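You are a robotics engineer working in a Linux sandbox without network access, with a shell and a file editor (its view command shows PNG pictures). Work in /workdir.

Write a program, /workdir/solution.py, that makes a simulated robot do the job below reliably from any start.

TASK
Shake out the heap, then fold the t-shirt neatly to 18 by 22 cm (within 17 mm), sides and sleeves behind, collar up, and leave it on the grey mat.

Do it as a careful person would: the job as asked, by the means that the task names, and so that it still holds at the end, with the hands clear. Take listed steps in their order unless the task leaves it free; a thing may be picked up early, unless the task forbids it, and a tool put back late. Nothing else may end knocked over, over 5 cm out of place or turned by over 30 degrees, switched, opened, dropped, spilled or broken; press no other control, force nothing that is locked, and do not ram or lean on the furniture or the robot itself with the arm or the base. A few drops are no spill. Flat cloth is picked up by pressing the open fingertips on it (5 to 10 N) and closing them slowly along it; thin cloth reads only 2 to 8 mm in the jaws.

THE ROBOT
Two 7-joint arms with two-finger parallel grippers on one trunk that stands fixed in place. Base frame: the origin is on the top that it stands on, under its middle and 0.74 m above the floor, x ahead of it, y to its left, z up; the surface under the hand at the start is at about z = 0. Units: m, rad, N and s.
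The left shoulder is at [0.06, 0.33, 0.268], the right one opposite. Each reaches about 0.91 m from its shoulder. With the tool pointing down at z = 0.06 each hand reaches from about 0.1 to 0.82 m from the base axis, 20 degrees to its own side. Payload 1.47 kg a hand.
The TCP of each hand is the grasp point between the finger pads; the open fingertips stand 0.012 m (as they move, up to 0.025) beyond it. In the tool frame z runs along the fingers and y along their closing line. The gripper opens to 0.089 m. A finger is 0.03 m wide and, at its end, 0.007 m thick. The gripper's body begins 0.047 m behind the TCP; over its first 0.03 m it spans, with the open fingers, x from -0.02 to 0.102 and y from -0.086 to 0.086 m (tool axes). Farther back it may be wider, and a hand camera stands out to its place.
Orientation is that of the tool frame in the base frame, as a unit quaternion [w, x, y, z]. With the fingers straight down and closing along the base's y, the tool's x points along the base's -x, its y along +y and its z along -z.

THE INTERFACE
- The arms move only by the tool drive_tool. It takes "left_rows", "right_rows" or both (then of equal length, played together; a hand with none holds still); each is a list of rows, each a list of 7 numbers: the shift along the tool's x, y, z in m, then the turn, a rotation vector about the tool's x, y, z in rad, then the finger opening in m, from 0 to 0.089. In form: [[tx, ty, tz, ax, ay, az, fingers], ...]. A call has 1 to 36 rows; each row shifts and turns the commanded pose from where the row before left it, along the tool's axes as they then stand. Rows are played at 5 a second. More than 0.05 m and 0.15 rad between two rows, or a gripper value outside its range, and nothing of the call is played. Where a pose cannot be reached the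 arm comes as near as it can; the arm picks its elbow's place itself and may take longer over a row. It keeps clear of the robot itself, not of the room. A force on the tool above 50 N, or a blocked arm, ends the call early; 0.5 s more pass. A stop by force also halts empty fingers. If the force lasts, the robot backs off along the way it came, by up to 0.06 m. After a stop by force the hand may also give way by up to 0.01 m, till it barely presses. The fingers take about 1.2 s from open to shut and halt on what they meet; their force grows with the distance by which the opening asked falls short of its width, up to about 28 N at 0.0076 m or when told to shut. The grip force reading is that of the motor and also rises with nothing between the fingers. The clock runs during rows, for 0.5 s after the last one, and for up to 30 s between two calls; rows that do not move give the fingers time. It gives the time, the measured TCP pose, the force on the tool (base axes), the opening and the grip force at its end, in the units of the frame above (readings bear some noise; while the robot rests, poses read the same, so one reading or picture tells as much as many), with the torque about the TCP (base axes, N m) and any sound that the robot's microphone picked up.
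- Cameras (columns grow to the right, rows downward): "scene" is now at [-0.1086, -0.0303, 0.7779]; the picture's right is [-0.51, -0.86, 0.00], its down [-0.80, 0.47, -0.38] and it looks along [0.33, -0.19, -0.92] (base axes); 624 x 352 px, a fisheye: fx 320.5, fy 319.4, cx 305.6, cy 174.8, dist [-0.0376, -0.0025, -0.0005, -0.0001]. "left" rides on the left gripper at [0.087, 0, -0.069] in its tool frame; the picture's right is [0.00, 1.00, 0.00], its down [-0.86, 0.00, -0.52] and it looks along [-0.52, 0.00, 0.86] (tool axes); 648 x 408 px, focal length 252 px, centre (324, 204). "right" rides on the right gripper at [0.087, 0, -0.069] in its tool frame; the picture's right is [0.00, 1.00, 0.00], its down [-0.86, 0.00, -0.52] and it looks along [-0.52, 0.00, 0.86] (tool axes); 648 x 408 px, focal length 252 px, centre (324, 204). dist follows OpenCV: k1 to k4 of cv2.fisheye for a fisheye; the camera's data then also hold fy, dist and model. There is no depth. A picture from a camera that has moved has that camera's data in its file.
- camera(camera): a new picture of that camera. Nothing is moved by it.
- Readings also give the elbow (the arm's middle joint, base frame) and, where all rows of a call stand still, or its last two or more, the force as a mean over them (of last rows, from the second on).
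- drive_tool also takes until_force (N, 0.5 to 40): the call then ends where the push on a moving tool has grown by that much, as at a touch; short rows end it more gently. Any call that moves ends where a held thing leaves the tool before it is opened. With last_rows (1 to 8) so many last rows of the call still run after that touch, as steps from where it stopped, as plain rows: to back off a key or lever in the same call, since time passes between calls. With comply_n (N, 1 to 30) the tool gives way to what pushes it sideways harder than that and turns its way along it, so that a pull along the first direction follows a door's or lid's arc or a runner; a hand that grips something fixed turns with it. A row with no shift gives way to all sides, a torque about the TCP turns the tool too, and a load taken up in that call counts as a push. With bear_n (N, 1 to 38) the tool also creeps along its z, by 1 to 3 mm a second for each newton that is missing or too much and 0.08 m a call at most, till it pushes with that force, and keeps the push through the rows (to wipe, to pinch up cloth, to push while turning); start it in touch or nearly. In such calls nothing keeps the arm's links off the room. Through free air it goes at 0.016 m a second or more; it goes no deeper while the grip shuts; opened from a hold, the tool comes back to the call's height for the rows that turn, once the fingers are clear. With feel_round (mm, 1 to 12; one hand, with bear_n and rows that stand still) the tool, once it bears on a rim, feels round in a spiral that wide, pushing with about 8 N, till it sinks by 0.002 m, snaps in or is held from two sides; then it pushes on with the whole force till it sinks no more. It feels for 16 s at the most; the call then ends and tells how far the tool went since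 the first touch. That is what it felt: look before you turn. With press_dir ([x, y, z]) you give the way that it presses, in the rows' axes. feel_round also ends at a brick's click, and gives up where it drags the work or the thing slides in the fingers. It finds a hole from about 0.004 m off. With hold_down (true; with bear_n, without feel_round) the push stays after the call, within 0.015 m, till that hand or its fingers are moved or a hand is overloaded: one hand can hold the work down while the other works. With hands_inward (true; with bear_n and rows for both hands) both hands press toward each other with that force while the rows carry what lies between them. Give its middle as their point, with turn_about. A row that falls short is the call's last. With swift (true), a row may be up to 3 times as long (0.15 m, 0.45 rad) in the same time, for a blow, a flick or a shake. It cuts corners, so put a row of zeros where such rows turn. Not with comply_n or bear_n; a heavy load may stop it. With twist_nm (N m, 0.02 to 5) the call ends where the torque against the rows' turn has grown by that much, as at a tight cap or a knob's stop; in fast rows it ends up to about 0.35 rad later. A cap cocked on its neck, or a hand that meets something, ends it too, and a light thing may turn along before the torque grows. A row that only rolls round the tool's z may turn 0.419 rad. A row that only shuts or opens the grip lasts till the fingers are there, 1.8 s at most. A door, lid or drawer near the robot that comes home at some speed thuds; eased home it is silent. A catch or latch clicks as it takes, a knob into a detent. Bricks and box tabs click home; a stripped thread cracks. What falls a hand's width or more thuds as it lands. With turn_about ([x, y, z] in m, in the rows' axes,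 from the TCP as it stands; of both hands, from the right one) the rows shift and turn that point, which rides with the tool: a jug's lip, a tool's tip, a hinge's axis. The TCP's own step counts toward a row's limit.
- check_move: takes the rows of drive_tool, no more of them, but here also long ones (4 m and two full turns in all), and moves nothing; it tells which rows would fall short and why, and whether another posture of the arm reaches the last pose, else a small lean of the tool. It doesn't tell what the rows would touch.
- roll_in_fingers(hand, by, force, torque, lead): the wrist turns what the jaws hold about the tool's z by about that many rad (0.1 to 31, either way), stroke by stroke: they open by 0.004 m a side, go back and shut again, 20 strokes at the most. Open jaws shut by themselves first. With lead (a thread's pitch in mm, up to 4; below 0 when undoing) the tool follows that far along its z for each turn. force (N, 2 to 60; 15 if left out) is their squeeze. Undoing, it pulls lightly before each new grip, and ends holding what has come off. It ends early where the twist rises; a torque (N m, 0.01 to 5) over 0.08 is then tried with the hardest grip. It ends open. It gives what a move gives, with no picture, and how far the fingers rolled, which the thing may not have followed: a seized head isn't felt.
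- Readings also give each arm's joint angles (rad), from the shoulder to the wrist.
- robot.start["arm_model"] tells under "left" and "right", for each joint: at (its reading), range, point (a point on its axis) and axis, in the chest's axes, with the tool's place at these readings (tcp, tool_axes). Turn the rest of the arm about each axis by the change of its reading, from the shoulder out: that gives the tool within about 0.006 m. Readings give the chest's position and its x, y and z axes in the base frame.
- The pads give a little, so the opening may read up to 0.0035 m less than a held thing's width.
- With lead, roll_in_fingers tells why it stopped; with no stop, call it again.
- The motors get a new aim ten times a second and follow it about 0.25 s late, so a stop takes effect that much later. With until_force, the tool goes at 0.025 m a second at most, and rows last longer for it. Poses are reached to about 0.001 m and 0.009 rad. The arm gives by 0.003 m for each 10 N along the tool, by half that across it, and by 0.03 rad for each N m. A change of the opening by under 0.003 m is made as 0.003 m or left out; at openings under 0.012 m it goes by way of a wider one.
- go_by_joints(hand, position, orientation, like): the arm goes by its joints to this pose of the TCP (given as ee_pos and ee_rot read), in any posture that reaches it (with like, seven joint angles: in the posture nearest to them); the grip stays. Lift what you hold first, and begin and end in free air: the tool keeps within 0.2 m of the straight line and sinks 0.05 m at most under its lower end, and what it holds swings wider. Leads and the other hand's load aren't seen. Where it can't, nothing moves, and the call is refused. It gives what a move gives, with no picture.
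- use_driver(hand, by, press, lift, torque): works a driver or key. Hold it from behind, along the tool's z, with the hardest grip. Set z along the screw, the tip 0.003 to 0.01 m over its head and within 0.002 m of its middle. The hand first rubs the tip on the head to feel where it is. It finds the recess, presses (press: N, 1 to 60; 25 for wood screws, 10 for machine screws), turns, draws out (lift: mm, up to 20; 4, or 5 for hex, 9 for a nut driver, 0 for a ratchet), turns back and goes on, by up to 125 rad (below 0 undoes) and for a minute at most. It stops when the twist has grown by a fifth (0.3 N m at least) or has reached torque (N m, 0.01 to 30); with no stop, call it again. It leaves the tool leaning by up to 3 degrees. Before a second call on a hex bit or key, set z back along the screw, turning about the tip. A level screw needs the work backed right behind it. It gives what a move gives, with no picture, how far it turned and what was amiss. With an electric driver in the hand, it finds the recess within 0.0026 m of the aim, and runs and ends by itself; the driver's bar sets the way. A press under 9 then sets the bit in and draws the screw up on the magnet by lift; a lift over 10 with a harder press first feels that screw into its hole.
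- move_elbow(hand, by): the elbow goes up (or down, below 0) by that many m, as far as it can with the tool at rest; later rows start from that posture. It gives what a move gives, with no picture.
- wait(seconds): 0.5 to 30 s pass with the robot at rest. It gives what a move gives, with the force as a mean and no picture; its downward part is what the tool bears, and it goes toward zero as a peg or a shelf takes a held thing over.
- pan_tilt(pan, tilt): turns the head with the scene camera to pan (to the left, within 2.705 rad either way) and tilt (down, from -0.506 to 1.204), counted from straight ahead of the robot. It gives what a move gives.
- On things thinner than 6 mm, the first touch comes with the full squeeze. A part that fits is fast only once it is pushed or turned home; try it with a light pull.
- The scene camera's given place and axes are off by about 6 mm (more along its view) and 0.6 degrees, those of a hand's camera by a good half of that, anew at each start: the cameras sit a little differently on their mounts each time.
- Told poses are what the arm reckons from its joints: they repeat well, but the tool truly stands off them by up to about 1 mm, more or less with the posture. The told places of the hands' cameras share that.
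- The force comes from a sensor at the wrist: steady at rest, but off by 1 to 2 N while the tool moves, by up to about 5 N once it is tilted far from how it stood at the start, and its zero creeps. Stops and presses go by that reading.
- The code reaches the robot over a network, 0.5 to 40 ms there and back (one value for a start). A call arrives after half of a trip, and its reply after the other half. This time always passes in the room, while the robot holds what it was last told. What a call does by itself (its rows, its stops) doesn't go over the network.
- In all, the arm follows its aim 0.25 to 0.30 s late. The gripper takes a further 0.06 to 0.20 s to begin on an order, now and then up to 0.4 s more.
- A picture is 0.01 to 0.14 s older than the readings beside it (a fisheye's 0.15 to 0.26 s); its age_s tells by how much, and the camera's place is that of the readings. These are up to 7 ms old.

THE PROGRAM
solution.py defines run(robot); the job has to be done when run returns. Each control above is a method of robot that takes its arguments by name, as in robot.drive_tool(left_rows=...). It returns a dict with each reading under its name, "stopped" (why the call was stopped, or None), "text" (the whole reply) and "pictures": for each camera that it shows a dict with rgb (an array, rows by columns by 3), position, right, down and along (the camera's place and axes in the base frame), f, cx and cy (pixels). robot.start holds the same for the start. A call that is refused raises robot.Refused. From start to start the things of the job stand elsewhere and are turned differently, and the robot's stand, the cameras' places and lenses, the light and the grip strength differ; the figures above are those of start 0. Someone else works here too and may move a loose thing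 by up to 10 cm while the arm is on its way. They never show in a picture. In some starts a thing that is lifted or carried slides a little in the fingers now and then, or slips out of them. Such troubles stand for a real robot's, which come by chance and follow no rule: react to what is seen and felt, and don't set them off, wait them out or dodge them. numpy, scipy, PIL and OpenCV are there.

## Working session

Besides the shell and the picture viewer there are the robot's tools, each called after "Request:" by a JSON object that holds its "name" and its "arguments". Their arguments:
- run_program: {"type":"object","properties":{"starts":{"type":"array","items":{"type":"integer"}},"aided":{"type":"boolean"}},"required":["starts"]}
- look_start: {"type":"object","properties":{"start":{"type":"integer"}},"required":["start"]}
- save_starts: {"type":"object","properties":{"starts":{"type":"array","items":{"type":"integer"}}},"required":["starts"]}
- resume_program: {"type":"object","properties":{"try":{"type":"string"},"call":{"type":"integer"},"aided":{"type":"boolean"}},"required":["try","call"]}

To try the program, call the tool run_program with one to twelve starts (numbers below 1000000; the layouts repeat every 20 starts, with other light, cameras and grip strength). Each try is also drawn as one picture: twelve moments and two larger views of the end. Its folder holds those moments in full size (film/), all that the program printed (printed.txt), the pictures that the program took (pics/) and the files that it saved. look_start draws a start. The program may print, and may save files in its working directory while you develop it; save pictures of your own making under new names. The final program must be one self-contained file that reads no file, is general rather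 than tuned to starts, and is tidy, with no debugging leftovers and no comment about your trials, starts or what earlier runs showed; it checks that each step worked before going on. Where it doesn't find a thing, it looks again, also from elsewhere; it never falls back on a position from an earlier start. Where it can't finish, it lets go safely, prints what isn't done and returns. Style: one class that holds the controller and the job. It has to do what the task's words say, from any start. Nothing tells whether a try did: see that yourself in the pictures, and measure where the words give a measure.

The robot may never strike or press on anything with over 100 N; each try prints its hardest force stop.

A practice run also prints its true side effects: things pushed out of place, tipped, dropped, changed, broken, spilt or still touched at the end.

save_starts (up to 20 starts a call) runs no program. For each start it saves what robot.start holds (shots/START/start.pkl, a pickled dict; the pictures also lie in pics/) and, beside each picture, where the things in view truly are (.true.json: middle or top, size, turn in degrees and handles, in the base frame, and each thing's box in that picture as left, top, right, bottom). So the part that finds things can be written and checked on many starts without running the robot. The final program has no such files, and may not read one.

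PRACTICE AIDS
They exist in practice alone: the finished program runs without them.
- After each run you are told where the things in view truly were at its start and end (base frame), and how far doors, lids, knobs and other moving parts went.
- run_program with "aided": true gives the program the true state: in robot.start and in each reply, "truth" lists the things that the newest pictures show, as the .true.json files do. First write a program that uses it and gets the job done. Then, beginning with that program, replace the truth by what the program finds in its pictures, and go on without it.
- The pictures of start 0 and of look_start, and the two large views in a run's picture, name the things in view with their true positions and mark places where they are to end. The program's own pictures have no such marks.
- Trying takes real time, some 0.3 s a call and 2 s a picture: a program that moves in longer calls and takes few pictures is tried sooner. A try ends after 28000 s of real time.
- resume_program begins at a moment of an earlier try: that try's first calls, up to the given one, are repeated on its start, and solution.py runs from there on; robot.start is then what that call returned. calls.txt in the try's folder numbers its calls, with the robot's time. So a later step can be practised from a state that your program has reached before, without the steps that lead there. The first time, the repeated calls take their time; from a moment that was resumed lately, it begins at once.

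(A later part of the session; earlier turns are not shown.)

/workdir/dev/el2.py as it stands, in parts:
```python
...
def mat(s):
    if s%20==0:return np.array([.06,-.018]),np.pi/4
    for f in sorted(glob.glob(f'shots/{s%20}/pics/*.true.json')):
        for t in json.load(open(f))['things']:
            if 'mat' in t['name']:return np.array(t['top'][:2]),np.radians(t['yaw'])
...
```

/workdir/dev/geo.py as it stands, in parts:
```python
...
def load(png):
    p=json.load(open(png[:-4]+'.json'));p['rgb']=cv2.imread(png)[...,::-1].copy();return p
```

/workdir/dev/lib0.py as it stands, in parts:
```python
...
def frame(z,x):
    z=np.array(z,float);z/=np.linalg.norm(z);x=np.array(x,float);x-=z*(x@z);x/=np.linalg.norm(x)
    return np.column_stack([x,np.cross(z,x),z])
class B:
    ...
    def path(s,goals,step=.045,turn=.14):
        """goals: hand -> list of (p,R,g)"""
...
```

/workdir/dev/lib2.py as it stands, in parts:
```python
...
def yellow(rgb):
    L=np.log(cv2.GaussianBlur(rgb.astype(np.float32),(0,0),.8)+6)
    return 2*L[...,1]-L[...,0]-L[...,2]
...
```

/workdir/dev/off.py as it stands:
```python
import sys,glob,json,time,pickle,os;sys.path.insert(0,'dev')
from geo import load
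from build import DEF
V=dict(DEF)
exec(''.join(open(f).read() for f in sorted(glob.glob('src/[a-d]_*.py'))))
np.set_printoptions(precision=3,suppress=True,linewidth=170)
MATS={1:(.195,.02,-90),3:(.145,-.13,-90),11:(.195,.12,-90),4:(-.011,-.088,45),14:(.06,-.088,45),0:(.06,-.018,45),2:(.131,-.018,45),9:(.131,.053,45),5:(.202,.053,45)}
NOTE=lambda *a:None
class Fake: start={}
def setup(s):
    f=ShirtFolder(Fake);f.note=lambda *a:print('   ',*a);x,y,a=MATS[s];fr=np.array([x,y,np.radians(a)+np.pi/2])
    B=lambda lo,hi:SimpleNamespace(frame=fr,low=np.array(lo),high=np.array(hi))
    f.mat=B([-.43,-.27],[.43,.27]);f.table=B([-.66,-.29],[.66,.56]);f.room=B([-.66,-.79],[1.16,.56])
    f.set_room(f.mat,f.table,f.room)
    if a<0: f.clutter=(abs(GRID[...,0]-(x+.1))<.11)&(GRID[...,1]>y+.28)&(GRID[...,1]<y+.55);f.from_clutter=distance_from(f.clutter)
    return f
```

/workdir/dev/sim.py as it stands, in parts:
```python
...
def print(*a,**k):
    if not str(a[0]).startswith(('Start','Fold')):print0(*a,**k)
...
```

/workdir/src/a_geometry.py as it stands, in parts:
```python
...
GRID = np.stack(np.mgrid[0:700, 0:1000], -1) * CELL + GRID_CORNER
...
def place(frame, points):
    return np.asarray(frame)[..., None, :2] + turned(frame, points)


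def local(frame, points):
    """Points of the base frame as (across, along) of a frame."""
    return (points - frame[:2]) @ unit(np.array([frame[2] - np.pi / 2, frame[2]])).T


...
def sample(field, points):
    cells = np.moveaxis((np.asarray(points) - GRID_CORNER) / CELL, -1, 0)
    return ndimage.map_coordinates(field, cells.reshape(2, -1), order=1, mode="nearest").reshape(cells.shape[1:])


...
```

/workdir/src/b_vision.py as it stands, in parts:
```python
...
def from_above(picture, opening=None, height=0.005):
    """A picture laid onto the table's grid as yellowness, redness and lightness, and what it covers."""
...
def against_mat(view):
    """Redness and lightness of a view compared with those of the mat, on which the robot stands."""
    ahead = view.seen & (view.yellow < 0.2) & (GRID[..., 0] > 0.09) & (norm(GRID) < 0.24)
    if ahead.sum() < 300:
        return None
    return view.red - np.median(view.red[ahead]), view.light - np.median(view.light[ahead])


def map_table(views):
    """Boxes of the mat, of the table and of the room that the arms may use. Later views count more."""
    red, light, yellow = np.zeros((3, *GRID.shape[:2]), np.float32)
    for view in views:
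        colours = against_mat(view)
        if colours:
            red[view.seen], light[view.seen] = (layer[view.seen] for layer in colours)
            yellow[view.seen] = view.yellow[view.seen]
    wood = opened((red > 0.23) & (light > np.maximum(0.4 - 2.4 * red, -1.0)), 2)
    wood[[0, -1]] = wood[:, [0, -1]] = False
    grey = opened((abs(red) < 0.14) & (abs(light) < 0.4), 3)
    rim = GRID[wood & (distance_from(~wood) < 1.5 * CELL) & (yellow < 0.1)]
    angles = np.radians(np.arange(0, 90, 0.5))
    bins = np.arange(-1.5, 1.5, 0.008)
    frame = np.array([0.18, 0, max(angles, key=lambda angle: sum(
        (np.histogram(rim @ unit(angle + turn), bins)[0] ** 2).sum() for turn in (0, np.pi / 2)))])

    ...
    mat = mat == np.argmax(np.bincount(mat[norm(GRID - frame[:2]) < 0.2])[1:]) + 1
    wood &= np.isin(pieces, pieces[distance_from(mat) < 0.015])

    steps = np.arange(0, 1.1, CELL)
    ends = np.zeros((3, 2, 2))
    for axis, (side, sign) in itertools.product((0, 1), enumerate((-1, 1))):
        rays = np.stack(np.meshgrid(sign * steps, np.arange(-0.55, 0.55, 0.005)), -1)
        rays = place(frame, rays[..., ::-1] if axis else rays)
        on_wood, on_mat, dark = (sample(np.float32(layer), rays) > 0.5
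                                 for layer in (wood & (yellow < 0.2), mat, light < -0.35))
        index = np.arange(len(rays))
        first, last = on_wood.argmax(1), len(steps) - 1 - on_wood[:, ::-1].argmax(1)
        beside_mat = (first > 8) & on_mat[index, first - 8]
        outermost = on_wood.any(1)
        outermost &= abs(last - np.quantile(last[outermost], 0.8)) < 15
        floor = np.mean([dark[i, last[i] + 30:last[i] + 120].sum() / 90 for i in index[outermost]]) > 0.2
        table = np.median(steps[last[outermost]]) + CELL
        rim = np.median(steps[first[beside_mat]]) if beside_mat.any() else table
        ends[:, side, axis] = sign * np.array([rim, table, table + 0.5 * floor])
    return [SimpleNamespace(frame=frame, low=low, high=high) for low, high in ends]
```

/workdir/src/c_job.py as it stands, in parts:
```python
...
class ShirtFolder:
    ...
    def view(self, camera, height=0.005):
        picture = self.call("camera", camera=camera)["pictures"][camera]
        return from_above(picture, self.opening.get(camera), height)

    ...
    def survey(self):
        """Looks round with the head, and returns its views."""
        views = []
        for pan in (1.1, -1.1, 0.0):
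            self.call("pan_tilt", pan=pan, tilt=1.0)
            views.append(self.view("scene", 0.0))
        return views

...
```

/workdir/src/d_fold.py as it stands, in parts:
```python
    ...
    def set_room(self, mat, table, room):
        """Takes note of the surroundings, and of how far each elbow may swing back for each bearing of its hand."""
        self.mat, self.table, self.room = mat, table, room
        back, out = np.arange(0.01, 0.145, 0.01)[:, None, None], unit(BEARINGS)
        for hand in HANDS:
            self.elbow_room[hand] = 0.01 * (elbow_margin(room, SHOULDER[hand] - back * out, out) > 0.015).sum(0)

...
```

Request:
{"name": "run_program", "arguments": {"starts": [3,4,14,6,1,11,5,2,18,23]}}

```text
start 3: the program ran to its end; ended at 46 s after 35 calls; force stops 0; side effects: none; picture: runs/028_start3/film.png
truly, at the start (base frame, m): grey mat top [0.145, -0.13, 0.0], turned -90.0 degrees; yellow t-shirt middle [0.197, -0.62, 0.032], its own corners (two of the hem, then the upper outer ends) [[0.181, -0.542, 0.001], [0.198, -0.613, 0.001], [0.103, -0.68, 0.001], [0.265, -0.556, 0.001]], the middle of its top edge [0.183, -0.706, 0.005], 21% lying open
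truly, at the end (base frame, m): grey mat top [0.145, -0.13, 0.0], turned -90.0 degrees; yellow t-shirt middle [0.197, -0.62, 0.032], its own corners (two of the hem, then the upper outer ends) [[0.181, -0.542, 0.001], [0.198, -0.613, 0.001], [0.103, -0.68, 0.001], [0.265, -0.556, 0.001]], the middle of its top edge [0.183, -0.706, 0.005], 21% lying open; tea towel middle [0.245, 0.283, 0.017], its own corners [[0.284, 0.411, 0.001], [0.256, 0.318, 0.001], [0.136, 0.191, 0.001], [0.349, 0.227, 0.001]], 30% lying open
t41.2 r63 p9 travel 0.0495 0.0180 t45.8 r70 p10 end

start 4: the program ran to its end; ended at 65 s after 45 calls; force stops 0; side effects: none; picture: runs/028_start4/film.png
truly, at the start (base frame, m): grey mat top [-0.011, -0.088, 0.0], turned 45.0 degrees; yellow t-shirt middle [0.323, 0.336, 0.032], its own corners (two of the hem, then the upper outer ends) [[0.264, 0.284, 0.001], [0.317, 0.334, 0.001], [0.422, 0.285, 0.001], [0.234, 0.364, 0.001]], the middle of its top edge [0.405, 0.367, 0.005], 21% lying open
truly, at the end (base frame, m): grey mat top [-0.011, -0.088, 0.0], turned 45.0 degrees; yellow t-shirt middle [0.323, 0.336, 0.032], its own corners (two of the hem, then the upper outer ends) [[0.264, 0.284, 0.001], [0.317, 0.334, 0.001], [0.422, 0.285, 0.001], [0.234, 0.364, 0.001]], the middle of its top edge [0.405, 0.367, 0.005], 21% lying open
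t63.3 r95 p9 travel 0.1118 0.0180 t65.2 r97 p10 end

start 14: the program ran to its end; ended at 73 s after 54 calls; force stops 0; side effects: none; picture: runs/028_start14/film.png
truly, at the start (base frame, m): grey mat top [0.06, -0.088, 0.0], turned 45.0 degrees; yellow t-shirt middle [0.303, 0.33, 0.032], its own corners (two of the hem, then the upper outer ends) [[0.28, 0.254, 0.001], [0.299, 0.324, 0.001], [0.414, 0.339, 0.001], [0.212, 0.306, 0.001]], the middle of its top edge [0.356, 0.399, 0.005], 20% lying open
truly, at the end (base frame, m): grey mat top [0.06, -0.088, 0.0], turned 45.0 degrees; yellow t-shirt middle [0.303, 0.33, 0.032], its own corners (two of the hem, then the upper outer ends) [[0.28, 0.254, 0.001], [0.299, 0.324, 0.001], [0.414, 0.339, 0.001], [0.212, 0.306, 0.001]], the middle of its top edge [0.356, 0.399, 0.005], 20% lying open
t71.4 r106 p9 travel 0.1083 0.0180 t73.4 r109 p10 end

start 6: the program ran to its end; ended at 53 s after 32 calls; force stops 0; side effects: none; picture: runs/028_start6/film.png
truly, at the start (base frame, m): grey mat top [0.195, -0.08, 0.0], turned -90.0 degrees; yellow t-shirt middle [0.308, -0.606, 0.032], its own corners (two of the hem, then the upper outer ends) [[0.29, -0.528, 0.001], [0.309, -0.599, 0.001], [0.216, -0.668, 0.001], [0.375, -0.54, 0.001]], the middle of its top edge [0.296, -0.692, 0.005], 20% lying open
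truly, at the end (base frame, m): grey mat top [0.195, -0.08, 0.0], turned -90.0 degrees; yellow t-shirt middle [0.308, -0.606, 0.032], its own corners (two of the hem, then the upper outer ends) [[0.29, -0.528, 0.001], [0.309, -0.599, 0.001], [0.216, -0.668, 0.001], [0.375, -0.54, 0.001]], the middle of its top edge [0.296, -0.692, 0.005], 20% lying open; tea towel middle [0.296, 0.333, 0.017], its own corners [[0.334, 0.461, 0.001], [0.306, 0.368, 0.001], [0.186, 0.241, 0.001], [0.399, 0.277, 0.001]], 30% lying open
t50.5 r81 p9 travel 0.0858 0.0180 t53.4 r85 p10 end

start 1: the program ran to its end; ended at 51 s after 31 calls; force stops 0; side effects: none; picture: runs/028_start1/film.png
truly, at the start (base frame, m): grey mat top [0.195, 0.02, 0.0], turned -90.0 degrees; yellow t-shirt middle [0.336, -0.485, 0.032], its own corners (two of the hem, then the upper outer ends) [[0.345, -0.406, 0.001], [0.339, -0.479, 0.001], [0.228, -0.513, 0.001], [0.421, -0.446, 0.001]], the middle of its top edge [0.295, -0.563, 0.005], 20% lying open
truly, at the end (base frame, m): grey mat top [0.195, 0.02, 0.0], turned -90.0 degrees; yellow t-shirt middle [0.336, -0.485, 0.032], its own corners (two of the hem, then the upper outer ends) [[0.345, -0.406, 0.001], [0.339, -0.479, 0.001], [0.228, -0.513, 0.001], [0.421, -0.446, 0.001]], the middle of its top edge [0.295, -0.563, 0.005], 20% lying open; tea towel middle [0.296, 0.433, 0.017], its own corners [[0.334, 0.561, 0.001], [0.306, 0.468, 0.001], [0.186, 0.341, 0.001], [0.399, 0.377, 0.001]], 30% lying open
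t49.2 r82 p9 travel 0.1118 0.0180 t51.2 r84 p10 end

start 11: the program ran to its end; ended at 53 s after 31 calls; force stops 0; side effects: none; picture: runs/028_start11/film.png
truly, at the start (base frame, m): grey mat top [0.195, 0.12, 0.0], turned -90.0 degrees; yellow t-shirt middle [0.312, -0.377, 0.032], its own corners (two of the hem, then the upper outer ends) [[0.32, -0.298, 0.001], [0.315, -0.371, 0.001], [0.205, -0.407, 0.001], [0.396, -0.336, 0.001]], the middle of its top edge [0.273, -0.455, 0.005], 21% lying open
truly, at the end (base frame, m): grey mat top [0.195, 0.12, 0.0], turned -90.0 degrees; yellow t-shirt middle [0.312, -0.377, 0.032], its own corners (two of the hem, then the upper outer ends) [[0.32, -0.298, 0.001], [0.315, -0.371, 0.001], [0.205, -0.407, 0.001], [0.396, -0.336, 0.001]], the middle of its top edge [0.273, -0.455, 0.005], 21% lying open; tea towel middle [0.295, 0.533, 0.017], its own corners [[0.334, 0.661, 0.001], [0.306, 0.568, 0.001], [0.186, 0.441, 0.001], [0.399, 0.477, 0.001]], 30% lying open
t50.9 r72 p9 travel 0.1118 0.0180 t53.1 r74 p10 end

start 5: the program ran to its end; ended at 75 s after 54 calls; force stops 0; side effects: none; picture: runs/028_start5/film.png
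truly, at the start (base frame, m): grey mat top [0.202, 0.053, 0.0], turned 45.0 degrees; yellow t-shirt middle [0.478, 0.517, 0.032], its own corners (two of the hem, then the upper outer ends) [[0.407, 0.482, 0.001], [0.471, 0.517, 0.001], [0.56, 0.442, 0.001], [0.4, 0.568, 0.001]], the middle of its top edge [0.565, 0.525, 0.005], 20% lying open
truly, at the end (base frame, m): grey mat top [0.202, 0.053, 0.0], turned 45.0 degrees; yellow t-shirt middle [0.478, 0.517, 0.032], its own corners (two of the hem, then the upper outer ends) [[0.407, 0.482, 0.001], [0.471, 0.517, 0.001], [0.56, 0.442, 0.001], [0.4, 0.568, 0.001]], the middle of its top edge [0.565, 0.525, 0.005], 20% lying open
t73.2 r106 p9 travel 0.0420 0.0180 t75.3 r109 p10 end

start 2: the program ran to its end; ended at 75 s after 54 calls; force stops 0; side effects: none; picture: runs/028_start2/film.png
truly, at the start (base frame, m): grey mat top [0.131, -0.018, 0.0], turned 45.0 degrees; yellow t-shirt middle [0.364, 0.407, 0.032], its own corners (two of the hem, then the upper outer ends) [[0.307, 0.352, 0.001], [0.358, 0.404, 0.001], [0.465, 0.36, 0.001], [0.274, 0.43, 0.001]], the middle of its top edge [0.444, 0.441, 0.005], 21% lying open
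truly, at the end (base frame, m): grey mat top [0.131, -0.018, 0.0], turned 45.0 degrees; yellow t-shirt middle [0.364, 0.407, 0.032], its own corners (two of the hem, then the upper outer ends) [[0.307, 0.352, 0.001], [0.358, 0.404, 0.001], [0.465, 0.36, 0.001], [0.274, 0.43, 0.001]], the middle of its top edge [0.444, 0.441, 0.005], 21% lying open
t73.2 r108 p9 travel 0.0992 0.0180 t75.2 r112 p10 end

start 18: the program ran to its end; ended at 69 s after 44 calls; force stops 0; side effects: none; picture: runs/028_start18/film.png
truly, at the start (base frame, m): grey mat top [-0.011, -0.088, 0.0], turned 45.0 degrees; yellow t-shirt middle [0.335, 0.353, 0.032], its own corners (two of the hem, then the upper outer ends) [[0.275, 0.3, 0.001], [0.328, 0.351, 0.001], [0.434, 0.303, 0.001], [0.245, 0.381, 0.001]], the middle of its top edge [0.416, 0.385, 0.005], 20% lying open
truly, at the end (base frame, m): grey mat top [-0.011, -0.088, 0.0], turned 45.0 degrees; yellow t-shirt middle [0.335, 0.353, 0.032], its own corners (two of the hem, then the upper outer ends) [[0.275, 0.3, 0.001], [0.328, 0.351, 0.001], [0.434, 0.303, 0.001], [0.245, 0.381, 0.001]], the middle of its top edge [0.416, 0.385, 0.005], 20% lying open
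t66.4 r97 p9 travel 0.1118 0.0180 t68.6 r100 p10 end

start 23: the program ran to its end; ended at 46 s after 37 calls; force stops 0; side effects: none; picture: runs/028_start23/film.png
truly, at the start (base frame, m): grey mat top [0.145, -0.13, 0.0], turned -90.0 degrees; yellow t-shirt middle [0.197, -0.62, 0.032], its own corners (two of the hem, then the upper outer ends) [[0.181, -0.542, 0.001], [0.198, -0.613, 0.001], [0.103, -0.68, 0.001], [0.265, -0.556, 0.001]], the middle of its top edge [0.183, -0.706, 0.005], 21% lying open; tea towel middle [0.246, 0.283, 0.017], its own corners [[0.284, 0.411, 0.001], [0.256, 0.318, 0.001], [0.136, 0.191, 0.001], [0.349, 0.227, 0.001]], 30% lying open
truly, at the end (base frame, m): grey mat top [0.145, -0.13, 0.0], turned -90.0 degrees; yellow t-shirt middle [0.197, -0.62, 0.032], its own corners (two of the hem, then the upper outer ends) [[0.181, -0.542, 0.001], [0.198, -0.613, 0.001], [0.103, -0.68, 0.001], [0.265, -0.556, 0.001]], the middle of its top edge [0.183, -0.706, 0.005], 21% lying open; tea towel middle [0.246, 0.283, 0.017], its own corners [[0.284, 0.411, 0.001], [0.256, 0.318, 0.001], [0.136, 0.191, 0.001], [0.349, 0.227, 0.001]], 30% lying open
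t40.1 r59 p9 travel 0.0235 0.0180 t45.9 r67 p10 end
```

```bash
cd /workdir; N=12 python3 dev/el2.py 028; grep -h -E ' (clear|clutter|setback|EXC) ' runs/028_*/log.txt | cut -c1-200; sed -E 's/(left|right) joints allow[^]]*]//g; s/ f \[[^]]*\]//g' runs/028_start14/trace.txt | sed -n '10,60p' | cut -c1-118
cat > dev/m2.py <<'E'
import sys;sys.argv=sys.argv[:1];exec(open('dev/el2.py').read().split('R=[]')[0])
for r in sorted(glob.glob('runs/028_*')):
    s=int(r.split('start')[1]);c,a=mat(s);fr=np.r_[c,a+np.pi/2]
    F=sorted(f for f in glob.glob(r+'/pics/*scene.png') if '/000_' not in f);W=[from_above(load(f),None,0.) for f in F]
    print(s,[against_mat(w) is not None for w in W])
    for name,ix in(('old',[4,5,6]),('wide',[1,2,6]),('five',[0,3,4,5,6])):
        M=map_table([W[i] for i in ix]);o=[]
        for b in M:P=local(fr,place(b.frame,[b.low,b.high]));o.append(np.r_[P.min(0),P.max(0)])
        print('   ',name,*o,'%.1f'%(np.degrees(M[0].frame[2]-a+.3)%90-17.19))
E
python3 dev/m2.py
```

```text
d 0.130 dir  174 l 028_start14 t52.8 drive_tool out -0.131 aside 0.037 [0.181 0.232 0.256] [ 0.89 -0.65 -0.17  2.51 -0.05  1.81 -0.06] 
d 0.131 dir -177 l 028_start14 t52.0 drive_tool out -0.135 aside 0.016 [0.162 0.216 0.281] [ 0.93 -0.65 -0.07  2.45 -0.02  1.89  0.03] 
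d 0.131 dir -177 l 028_start14 t37.9 drive_tool out -0.131 aside -0.033 [0.162 0.216 0.489] [ 0.63 -0.65  0.1   1.78  0.03  2.27 -0.13] 
d 0.131 dir -177 l 028_start5 t52.9 drive_tool out -0.133 aside 0.016 [0.162 0.216 0.282] [ 0.93 -0.64 -0.07  2.44 -0.02  1.89  0.03] 
d 0.132 dir -177 l 028_start2 t51.4 drive_tool out -0.133 aside 0.015 [0.162 0.216 0.281] [ 0.93 -0.64 -0.06  2.44 -0.02  1.89  0.04] 
d 0.132 dir  174 l 028_start2 t52.1 drive_tool out -0.128 aside 0.036 [0.181 0.232 0.256] [ 0.89 -0.64 -0.17  2.51 -0.05  1.82 -0.08] 
d 0.132 dir  174 l 028_start5 t53.8 drive_tool out -0.129 aside 0.036 [0.18  0.232 0.256] [ 0.89 -0.64 -0.17  2.51 -0.05  1.82 -0.07] 
d 0.133 dir -168 l 028_start2 t50.6 go_by_joints out -0.133 aside -0.006 [0.144 0.2   0.307] [ 0.96 -0.64  0.02  2.37  0.    1.96  0.12] 
d 0.134 dir -168 l 028_start5 t51.1 go_by_joints out -0.131 aside -0.006 [0.144 0.2   0.306] [ 0.96 -0.63  0.03  2.37  0.    1.96  0.13] 
d 0.135 dir -168 l 028_start14 t51.3 go_by_joints out -0.131 aside -0.006 [0.144 0.2   0.306] [ 0.96 -0.63  0.03  2.37  0.    1.96  0.13] 
d 0.136 dir  166 l 028_start5 t54.7 drive_tool out -0.119 aside 0.052 [0.198 0.247 0.231] [ 0.85 -0.62 -0.26  2.56 -0.08  1.74 -0.17] 
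d 0.136 dir  166 l 028_start2 t53.0 drive_tool out -0.118 aside 0.051 [0.198 0.247 0.231] [ 0.85 -0.62 -0.26  2.56 -0.08  1.74 -0.16] 
t27.7 r51 p8 clutter [0.194 0.292] [0.4   0.574]
t27.7 r51 p8 clear [0.115 0.115 0.115 0.115 0.123 0.021 0.079 0.123 0.123 0.123 0.123]
t27.5 r44 p8 clutter [0.196 0.388] [0.386 0.556]
t27.5 r44 p8 clear [0.115 0.115 0.115 0.115 0.123 0.021 0.079 0.123 0.123 0.123 0.123]
t28.2 r47 p8 clutter [-0.35 -0.34] [-0.166 -0.216]
t28.2 r47 p8 clear [0.046 0.026 0.021 0.017 0.022 0.03  0.019 0.015 0.016 0.05  0.068]
t28.1 r47 p8 clutter [-0.348 -0.32 ] [-0.232 -0.236]
t28.1 r47 p8 clear [0.046 0.047 0.047 0.038 0.032 0.033 0.041 0.033 0.037 0.05  0.068]
t28.4 r48 p8 clutter [-0.34  -0.334] [-0.1   -0.168]
t28.4 r48 p8 clear [0.039 0.017 0.018 0.016 0.022 0.022 0.018 0.008 0.016 0.05  0.068]
t31.4 r50 p8 clutter [0.136 0.134] [0.342 0.438]
t31.4 r50 p8 clear [ 0.063  0.046  0.037  0.03   0.023 -0.034 -0.022  0.015  0.029  0.077  0.084]
t32.7 r51 p8 clutter [0.138 0.132] [0.346 0.436]
t32.7 r51 p8 clear [ 0.073  0.08   0.071  0.061  0.048 -0.007  0.004  0.016  0.059  0.113  0.083]
t27.7 r45 p8 clutter [-0.33 -0.31] [-0.236 -0.23 ]
t27.7 r45 p8 clear [0.046 0.047 0.049 0.042 0.036 0.033 0.045 0.037 0.041 0.05  0.068]
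t28.1 r47 p8 clutter [-0.264 -0.282] [-0.016 -0.13 ]
t28.1 r47 p8 clear [0.039 0.018 0.018 0.016 0.022 0.021 0.017 0.007 0.016 0.05  0.068]
t28.4 r48 p8 clutter [0.196 0.176] [0.398 0.478]
t28.4 r48 p8 clear [0.115 0.105 0.096 0.089 0.082 0.019 0.017 0.023 0.088 0.123 0.123]
t23.1 pan_tilt n0  :: 
t24.9 pan_tilt n0  :: 
t28.2 drive_tool n12 r [ 0.345 -0.019  0.519] el [ 0.002 -0.332  0.56 ] q [ 0.35 -0.36  0.34  1.63  0.17  1.5  -0.13] 
t32.0 drive_tool n15 l [0.355 0.38  0.14 ] el [-0.029  0.347  0.552] q [ 0.06 -0.48 -0.23  2.75 -0.14  0.86 -0.9 ] | r
t35.1 drive_tool n12 l [0.215 0.262 0.51 ] el [-0.068  0.337  0.537] q [ 0.11 -0.62  0.14  1.69  0.05  2.26 -0.61] | r
t35.8 drive_tool n1 l [0.189 0.24  0.499] el [-0.074  0.334  0.534] q [ 0.12 -0.64  0.23  1.72  0.06  2.3  -0.53] | r 
t37.2 go_by_joints n0 l [0.189 0.239 0.5  ] el [-0.039  0.404  0.539] q [ 0.64 -0.61 -0.01  1.73 -0.    2.29 -0.22] ::
t37.9 drive_tool n1 l [0.162 0.216 0.489] el [-0.052  0.406  0.533] q [ 0.63 -0.65  0.1   1.78  0.03  2.27 -0.13] | r 
t39.4 drive_tool n1 l [0.137 0.194 0.479] el [-0.053  0.398  0.535] q [ 0.63 -0.63  0.22  1.79  0.05  2.29 -0.04] | r 
t40.6 go_by_joints n0 l [0.137 0.194 0.479] el [-0.006  0.435  0.539] q [ 1.02 -0.61  0.02  1.8   0.    2.28  0.18] ::
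t41.5 drive_tool n1 l [0.109 0.171 0.469] el [-0.013  0.434  0.537] q [ 1.02 -0.62  0.13  1.83  0.04  2.24  0.28] | r 
t42.5 go_by_joints n0 l [0.111 0.171 0.469] el [0.015 0.446 0.539] q [ 1.21 -0.61  0.03  1.83  0.01  2.23  0.38] :: 
t43.4 drive_tool n1 l [0.085 0.147 0.458] el [0.006 0.453 0.534] q [ 1.2  -0.64  0.12  1.89  0.05  2.13  0.46] | r [ 0
t44.3 go_by_joints n0 l [0.085 0.148 0.458] el [0.031 0.459 0.535] q [ 1.36 -0.64  0.04  1.89  0.02  2.13  0.55] :: 
t45.2 drive_tool n1 l [0.058 0.125 0.449] el [0.024 0.47  0.528] q [ 1.36 -0.68  0.11  1.95  0.06  2.    0.61] | r [ 0
t46.1 go_by_joints n0 l [0.058 0.125 0.448] el [0.047 0.472 0.529] q [ 1.5  -0.68  0.04  1.95  0.02  2.    0.68] :: 
t48.1 go_by_joints n0 r [ 0.249 -0.091  0.448] el [-0.001 -0.4    0.551] q [ 0.86 -0.49  0.02  1.86  0.01  1.77  1.74]
t50.0 drive_tool n7 l [0.144 0.201 0.306] el [0.054 0.475 0.528] q [ 1.42 -0.67 -0.31  2.37 -0.07  1.97  0.37] | r [ 0
t51.3 go_by_joints n0 l [0.144 0.2   0.306] el [-0.016  0.437  0.535] q [ 0.96 -0.63  0.03  2.37  0.    1.96  0.13] ::
t52.0 drive_tool n1 l [0.162 0.216 0.281] el [-0.018  0.441  0.533] q [ 0.93 -0.65 -0.07  2.45 -0.02  1.89  0.03] | r 
t52.8 drive_tool n1 l [0.181 0.232 0.256] el [-0.019  0.441  0.533] q [ 0.89 -0.65 -0.17  2.51 -0.05  1.81 -0.06] | r 
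t53.5 drive_tool n1 l [0.198 0.247 0.232] el [-0.014  0.436  0.536] q [ 0.85 -0.62 -0.26  2.55 -0.08  1.74 -0.16] | r 
t54.6 go_by_joints n0 l [0.198 0.246 0.231] el [-0.045  0.391  0.54 ] q [ 0.53 -0.6   0.01  2.56  0.    1.73 -0.31] ::
t55.7 drive_tool n2 l [0.23  0.277 0.182] el [-0.05   0.392  0.537] q [ 0.46 -0.61 -0.14  2.69 -0.06  1.49 -0.48] | r 
t56.6 go_by_joints n0 l [0.231 0.276 0.182] el [-0.057  0.367  0.539] q [ 0.3  -0.6   0.    2.69  0.    1.48 -0.55] ::
t57.6 drive_tool n2 l [0.27 0.31 0.15] el [-0.069  0.366  0.534] q [ 0.22 -0.64 -0.12  2.8  -0.07  1.22 -0.68] | r [0.
t58.5 go_by_joints n0 l [0.27 0.31 0.15] el [-0.072  0.345  0.534] q [ 0.11 -0.64 -0.01  2.8  -0.01  1.22 -0.74] :: 
t59.6 drive_tool n3 l [0.345 0.376 0.135] el [-0.036  0.34   0.55 ] q [ 0.   -0.5  -0.18  2.79 -0.1   0.86 -0.93] | r 
t62.6 drive_tool n12 l [0.375 0.069 0.13 ] el [0.082 0.301 0.564] q [ 0.27 -0.06  0.43  2.41  0.02  0.78  0.54] | r [ 
t64.3 drive_tool n2 l [0.351 0.001 0.13 ] el [0.106 0.287 0.559] q [ 0.34  0.04  0.51  2.3  -0.03  0.8   0.87] | r [ 0
t66.0 drive_tool n2 l [ 0.35  -0.001  0.06 ] el [0.152 0.269 0.544] q [ 0.37  0.22  0.48  2.35 -0.17  0.61  0.97] :: 
t67.1 go_by_joints n0 l [0.35  0.    0.059] el [0.141 0.26  0.546] q [ 0.59  0.2   0.26  2.35 -0.09  0.6   0.91] :: 
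t70.6 drive_tool n11 l [0.468 0.319 0.281] el [0.043 0.34  0.565] q [ 0.17 -0.24 -0.13  2.13 -0.03  1.24  0.06] | r [ 
t71.4 drive_tool n1 l [0.47  0.351 0.3  ] el [0.043 0.341 0.565] q [ 0.14 -0.24 -0.17  2.08 -0.04  1.3  -0.01] | r [ 0
t73.4 drive_tool n7 r [0.274 0.099 0.521] el [ 0.051 -0.313  0.565] q [ 0.67 -0.15  0.37  1.46  0.07  1.48 -0.05] :: 
1 [False, True, True, False, True, True, True]
    old [-0.441 -0.27   0.414  0.279] [-0.673 -0.29   0.646  0.567] [-0.673 -0.795  1.141  0.567] -0.5
    wide [-0.441 -0.27   0.414  0.279] [-0.673 -0.29   0.646  0.567] [-0.673 -0.795  1.141  0.567] -0.5
    five [-0.441 -0.27   0.414  0.279] [-0.673 -0.29   0.646  0.567] [-0.673 -0.795  1.141  0.567] -0.5
11 [False, True, True, False, True, True, True]
    old [-0.432 -0.271  0.432  0.277] [-0.67  -0.289  0.674  0.569] [-0.67  -0.789  1.174  0.569] -0.0
    wide [-0.432 -0.271  0.432  0.277] [-0.67  -0.289  0.674  0.569] [-0.67  -0.789  1.174  0.569] -0.0
    five [-0.432 -0.271  0.432  0.277] [-0.67  -0.289  0.674  0.569] [-0.67  -0.789  1.174  0.569] -0.0
14 [False, True, True, False, True, True, True]
    old [-0.417 -0.261  0.441  0.287] [-0.653 -0.279  0.685  0.569] [-0.653 -0.779  1.185  0.569] -0.0
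    wide [-0.417 -0.261  0.441  0.287] [-0.653 -0.279  0.685  0.565] [-0.653 -0.779  1.185  0.565] -0.0
    five [-0.417 -0.261  0.441  0.287] [-0.653 -0.279  0.685  0.569] [-0.653 -0.779  1.185  0.569] -0.0
18 [False, True, True, False, True, True, True]
    old [-0.428 -0.269  0.431  0.264] [-0.662 -0.281  0.661  0.54 ] [-0.662 -0.776  1.165  0.54 ] 0.5
    wide [-0.428 -0.269  0.431  0.264] [-0.66  -0.281  0.661  0.54 ] [-0.66  -0.776  1.165  0.54 ] 0.5
    five [-0.428 -0.269  0.431  0.264] [-0.662 -0.281  0.661  0.54 ] [-0.662 -0.776  1.165  0.54 ] 0.5
2 [False, True, True, False, True, True, True]
    old [-0.436 -0.273  0.45   0.27 ] [-0.679 -0.285  0.682  0.545] [-0.679 -0.776  1.191  0.545] 1.0
    wide [-0.438 -0.273  0.45   0.274] [-0.681 -0.285  0.682  0.547] [-0.681 -0.776  1.191  0.547] 1.0
    five [-0.436 -0.273  0.45   0.27 ] [-0.679 -0.285  0.682  0.545] [-0.679 -0.776  1.191  0.545] 1.0
23 [False, True, True, False, True, True, True]
    old [-0.418 -0.272  0.435  0.28 ] [-0.645 -0.288  0.673  0.57 ] [-0.645 -0.292  1.173  0.57 ] -0.5
    wide [-0.418 -0.274  0.435  0.28 ] [-0.645 -0.29   0.673  0.57 ] [-0.645 -0.794  1.169  0.57 ] -0.5
    five [-0.418 -0.272  0.435  0.28 ] [-0.645 -0.288  0.673  0.57 ] [-0.645 -0.292  1.173  0.57 ] -0.5
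3 [False, True, True, False, True, True, True]
    old [-0.445 -0.274  0.412  0.278] [-0.683 -0.298  0.643  0.568] [-0.683 -0.298  1.143  0.572] 0.5
    wide [-0.445 -0.274  0.412  0.278] [-0.683 -0.296  0.643  0.568] [-0.683 -0.296  1.143  0.572] 0.5
    five [-0.445 -0.274  0.412  0.278] [-0.683 -0.298  0.643  0.568] [-0.683 -0.298  1.143  0.572] 0.5
4 [False, True, True, False, True, True, True]
    old [-0.428 -0.267  0.433  0.268] [-0.666 -0.279  0.665  0.544] [-0.666 -0.774  1.169  0.544] 0.5
    wide [-0.428 -0.265  0.435  0.262] [-0.669 -0.276  0.669  0.534] [-0.669 -0.767  1.178  0.534] 1.0
    five [-0.428 -0.267  0.433  0.268] [-0.666 -0.279  0.665  0.544] [-0.666 -0.774  1.169  0.544] 0.5
5 [False, True, True, False, True, True, True]
    old [-0.439 -0.276  0.451  0.277] [-0.666 -0.289  0.687  0.554] [-0.666 -0.785  1.192  0.554] 0.5
    wide [-0.436 -0.276  0.451  0.279] [-0.67  -0.289  0.687  0.555] [-0.67  -0.785  1.192  0.555] 0.5
    five [-0.439 -0.276  0.451  0.277] [-0.666 -0.289  0.687  0.554] [-0.666 -0.785  1.192  0.554] 0.5
6 [False, True, True, False, True, True, True]
    old [-0.43  -0.265  0.432  0.279] [-0.66  -0.285  0.674  0.569] [-0.66  -0.785  1.174  0.569] -0.0
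    wide [-0.43  -0.265  0.432  0.279] [-0.66  -0.285  0.674  0.569] [-0.66  -0.785  1.174  0.569] -0.0
    five [-0.43  -0.265  0.432  0.279] [-0.66  -0.285  0.674  0.569] [-0.66  -0.785  1.174  0.569] -0.0
```

```bash
cd /workdir; python3 - <<'E'
import sys;sys.path.insert(0,'dev');from ed import sub
sub('b','''    red, light, yellow = np.zeros((3, *GRID.shape[:2]), np.float32)
''','''    red, light, yellow, seen = np.zeros((4, *GRID.shape[:2]), np.float32)
''','''            yellow[view.seen] = view.yellow[view.seen]
''','''            yellow[view.seen], seen[view.seen] = view.yellow[view.seen], 1
''','''        on_wood, on_mat, dark = (sample(np.float32(layer), rays) > 0.5
                                 for layer in (wood & (yellow < 0.2), mat, light < -0.35))''','''        on_wood, on_mat, dark, known = (sample(np.float32(layer), rays) > 0.5
                                        for layer in (wood & (yellow < 0.2), mat, light < -0.35, seen))''',
'''        floor = np.mean([dark[i, last[i] + 30:last[i] + 120].sum() / 90 for i in index[outermost]]) > 0.2
''','''        beyond = outermost[:, None] & (abs(steps - steps[last, None] - 0.15) < 0.09)
        NOTE('floor', axis, side, dark[beyond].sum() / (known[beyond].sum() + 300), known[beyond].sum())
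        floor = dark[beyond].sum() > 0.35 * (known[beyond].sum() + 300)
''')
sub('c','for pan in (1.1, -1.1, 0.0)','for pan in (1.4, -1.4, 0.0)')
sub('d','out) > 0.015).sum(0)','out) > 0.03).sum(0)')
E
cat > dev/m3.py <<'E'
import sys;sys.argv=sys.argv[:1];exec(open('dev/el2.py').read().split('R=[]')[0])
for r in sorted(glob.glob('runs/028_*')+glob.glob('runs/027_*')):
    F=sorted(f for f in glob.glob(r+'/pics/*scene.png') if '/000_' not in f);F=[F[i] for i in ([1,2,6] if '028' in r else [0,1,2])]
    o=[];NOTE=lambda *a:o.append('%.2f/%d'%a[3:]);map_table([from_above(load(f),None,0.) for f in F]);print(r,*o)
E
python3 dev/m3.py
```

```text
runs/027_start0 0.00/11790 0.80/16020 0.00/5476 0.89/12193
runs/027_start1 0.36/15052 0.08/19581 0.34/11340 0.00/11214
runs/027_start11 0.00/10948 0.40/11036 0.39/14957 0.08/19777
runs/027_start12 0.00/11125 0.38/11303 0.32/14713 0.08/19224
runs/027_start14 0.00/11967 0.88/14329 0.00/5341 0.87/12463
runs/027_start19 0.00/11597 0.34/11683 0.31/14489 0.08/19580
runs/027_start2 0.00/8687 0.84/15842 0.00/7466 0.92/13680
runs/027_start3 0.00/11748 0.27/11500 0.18/14220 0.07/19580
runs/027_start4 0.00/11700 0.73/14768 0.00/3689 0.96/10414
runs/027_start5 0.00/10115 0.82/16020 0.01/9090 0.89/12780
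runs/027_start7 0.00/11125 0.49/11070 0.81/14998 0.08/19787
runs/027_start9 0.00/12240 0.86/15644 0.00/7120 0.91/12282
runs/028_start1 0.36/15976 0.08/19582 0.34/11340 0.00/11303
runs/028_start11 0.00/11038 0.40/11036 0.36/16337 0.08/19773
runs/028_start14 0.00/11966 0.88/14507 0.00/5341 0.87/12461
runs/028_start18 0.00/12150 0.84/15075 0.00/3688 0.97/9818
runs/028_start2 0.00/7721 0.85/15753 0.00/7466 0.92/13680
runs/028_start23 0.20/14528 0.07/18882 0.30/11570 0.00/11425
runs/028_start3 0.00/11837 0.27/11330 0.18/16235 0.06/19581
runs/028_start4 0.00/11880 0.74/14678 0.00/3688 0.96/10311
runs/028_start5 0.00/10116 0.82/16109 0.00/9000 0.89/12870
runs/028_start6 0.00/11099 0.24/11250 0.28/16335 0.08/19775
```

```bash
cd /workdir && wc -l src/*.py && cat src/a_geometry.py
```

```text
  176 src/a_geometry.py
  231 src/b_vision.py
  630 src/c_job.py
  200 src/d_fold.py
 1237 total
"""Shake out a heaped t-shirt, fold it to a neat rectangle and leave it on the grey mat.

A pose of a hand is [x, y, z, yaw, lean_x, lean_y]: yaw is the heading of the hand's camera side and
lean the direction and angle by which the fingers point away from straight down.  A frame is
[x, y, heading]; a frame of the shirt has its origin in the middle of the hem and heads to the collar.
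"""
import contextlib
import itertools
from types import SimpleNamespace

import cv2
import numpy as np
from scipy import ndimage, optimize
from scipy.spatial.transform import Rotation

# The robot.
HANDS = ("left", "right")
SHOULDER = {"left": np.array([0.06, 0.33]), "right": np.array([0.06, -0.33])}
SHOULDER_HEIGHT, UPPER_ARM, FOREARM, ELBOW_RADIUS = 0.268, 0.298, 0.351, 0.125
POSTS = np.array([[0.06, 0.33, 0.07], [0.06, -0.33, 0.07], [0.0, 0.0, 0.06], [0.045, 0.0, 0.035]])
REST = {"left": np.array([0.47, 0.35, 0.3, 0, 0, 0]), "right": np.array([0.47, -0.35, 0.3, 0, 0, 0])}
MIDDLE = np.array([0.38, 0.02])    # where both hands work best
PLAIN_POSTURE = [0.0, 0.0, 0.0, 1.4, 0.0, 1.4, 0.0]
WRIST_RANGE = 2.75
WIDE, SPAN = 0.089, 0.04          # finger openings for looking and for pinching
TOUCH, HOVER = 0.028, 0.12        # tool heights with shut fingertips on the top, and above the cloth
COMFORT = 0.04                    # a clearance beyond which more is no better

# The shirt: the size asked for, and half of its outline from the hem to the collar, open and folded in.
WIDTH, LENGTH, TOLERANCE = 0.18, 0.22, 0.017
HALF_COLLAR = [[0.062, 0.421], [0.052, 0.437], [0.04, 0.425], [0, 0.422]]
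HALF_OPEN = np.array([[0, 0], [0.158, 0], [0.158, 0.125], [0.158, 0.255], [0.2, 0.245], [0.246, 0.324],
                      [0.137, 0.394], *HALF_COLLAR])
HALF_FOLDED = np.array([[0, 0], *([WIDTH / 2, along] for along in (0, 0.135, 0.27, 0.41)), *HALF_COLLAR])
RIGHT, LEFT, HALF = FOLDS = (1, -1, 0)    # the two side folds, by the sign of their side, and the last fold

# The grid on which the table is seen from above.
CELL, GRID_CORNER = 0.002, np.array([-0.4, -1.0])
GRID = np.stack(np.mgrid[0:700, 0:1000], -1) * CELL + GRID_CORNER


def unit(angle):
    return np.stack([np.cos(angle), np.sin(angle)], -1)


def heading(vector):
    return np.arctan2(vector[..., 1], vector[..., 0])


def norm(vector):
    return np.sqrt((vector * vector).sum(-1))


def wrap(angle):
    return (angle + np.pi) % (2 * np.pi) - np.pi


def turned(frame, vectors):
    """Vectors (across, along) of one or many frames, in base axes."""
    along = unit(np.asarray(frame)[..., 2, None])
    vectors = np.asarray(vectors, float)
    return vectors[..., :1] * along[..., ::-1] * [1, -1] + vectors[..., 1:] * along


def place(frame, points):
    return np.asarray(frame)[..., None, :2] + turned(frame, points)


def local(frame, points):
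    """Points of the base frame as (across, along) of a frame."""
    return (points - frame[:2]) @ unit(np.array([frame[2] - np.pi / 2, frame[2]])).T


def place_poses(frame, poses):
    """Hand poses given in one or many frames, in the base frame."""
    poses = np.asarray(poses, float)
    yaw = poses[:, 3] + np.asarray(frame)[..., 2, None] - np.pi / 2
    return np.concatenate([place(frame, poses[:, :2]), np.stack([poses[:, 2] + 0 * yaw, yaw], -1),
                           turned(frame, poses[:, 4:])], -1)


def inside(box, points):
    """How far points lie inside a box (frame, low corner, high corner); below zero outside."""
    at = local(box.frame, points)
    return np.minimum(at - box.low, box.high - at).min(-1)


def sample(field, points):
    cells = np.moveaxis((np.asarray(points) - GRID_CORNER) / CELL, -1, 0)
    return ndimage.map_coordinates(field, cells.reshape(2, -1), order=1, mode="nearest").reshape(cells.shape[1:])


def distance_from(mask):
    return np.minimum(cv2.distanceTransform((~mask).astype(np.uint8), cv2.DIST_L2, 5) * CELL, 1.0)


def patch(*rows):
    """Points (across, along) spread over a patch that is given as rows of along and half of its width there."""
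    alongs, widths = np.transpose(rows)
    return np.array([[part * np.interp(along, alongs, widths), along]
                     for along in np.linspace(alongs[0], alongs[-1], 7) for part in np.linspace(-1, 1, 7)])


def outline(folds=()):
    """The corners of the shirt's outline after these side folds."""
    right, left = (HALF_FOLDED if side in folds else HALF_OPEN for side in (RIGHT, LEFT))
    return np.vstack([right, left[-2:0:-1] * [-1, 1]])


def pattern(folds=(), sleeve=0):
    """Evenly spaced points of that outline, each with its outward normal; of the sleeves only that on one side."""
    corners, rows = outline(folds), []
    for a, b in zip(corners, np.roll(corners, -1, 0)):
        count = round(norm(b - a) / 0.005)
        rows += [[*(a + (b - a) * (i + 0.5) / count), *unit(heading(b - a) - np.pi / 2)] for i in range(count)]
    rows = np.array(rows)
    return rows[(abs(rows[:, 0]) < 0.1) | (abs(rows[:, 1] - 0.303) > 0.076) | (sleeve * rows[:, 0] > 0)]


YOKE = pattern()[pattern()[:, 1] > 0.3]
YOKES = [rows[(rows[:, 1] > 0.27) & (side * rows[:, 0] > -0.13)] for side in (RIGHT, LEFT) for rows in [pattern((), side)]]
HEM = pattern()[pattern()[:, 1] < 0.17]
PACKAGE = np.array([[-WIDTH / 2, 0], [WIDTH / 2, 0], [WIDTH / 2, LENGTH], [-WIDTH / 2, LENGTH]])


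# ---------------------------------------------------------------- the arms

def arm_shape(radius, height, lean):
    """For a tool at that distance from its shoulder: how far the wrist is from the shoulder and
    how far the elbow stands out toward the tool."""
    out = radius - 0.25 * np.sin(lean) - 0.076 * np.cos(lean)
    up = height + 0.25 * np.cos(lean) - 0.076 * np.sin(lean) - SHOULDER_HEIGHT
    stretch = np.hypot(out, up) + 1e-9
    cosine = (UPPER_ARM ** 2 + stretch ** 2 - FOREARM ** 2) / (2 * UPPER_ARM * stretch)
    return stretch, UPPER_ARM * np.cos(np.arctan2(up, out) + np.arccos(np.clip(cosine, -1, 1)))


def lean_limits():
    """By radius, height and room behind the shoulder in cm: the least outward lean that keeps the arm from
    stretching out, and the most that keeps its elbow within that room."""
    radius, height, lean = np.mgrid[0:1:0.01, 0:0.7:0.01, -0.55:0.85:0.01]
    stretch, elbow = arm_shape(radius, height, lean)
    least = np.where((stretch > 0.615) & (radius > 0.3), lean, -0.55).max(-1)
    most = [np.where((elbow < -room) | (stretch < 0.145), lean, 0.85).min(-1) for room in np.arange(0, 0.145, 0.01)]
    return np.stack([least] * len(most), -1), np.stack(most, -1)


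LEAST_LEAN, MOST_LEAN = lean_limits()
BEARINGS = np.linspace(-np.pi, np.pi, 61)
DISC_RADII = np.array([0.042, 0.042, 0.04, 0.055, 0.055, 0.055, 0.055, 0.06])


def elbow_margin(room, elbow, out):
    """How far an elbow, with its housing and some drift to either side, stays from the walls."""
    aside = 0.04 * out[..., ::-1] * [1, -1]
    return np.minimum(inside(room, elbow + aside), inside(room, elbow - aside)) - ELBOW_RADIUS


def wrist_angle(hand, pose):
    return pose[..., 3] - heading(pose[..., :2] - SHOULDER[hand])


def wrist_excess(hand, pose):
    """By how much a pose asks the wrist to turn farther than it can."""
    twist = wrist_angle(hand, pose)
    return twist - np.clip(twist, -WRIST_RANGE, WRIST_RANGE)


def unwound(hand, path, flip):
    """A path with the tool turned by flip about its own axis and its yaw counted from the arm's direction."""
    path = path.copy()
    path[..., 3] += flip
    twist = wrist_angle(hand, path)
    middle = (twist.min(-1, keepdims=True) + twist.max(-1, keepdims=True)) / 2
    path[..., 3] += wrap(middle) - middle
    return path
```

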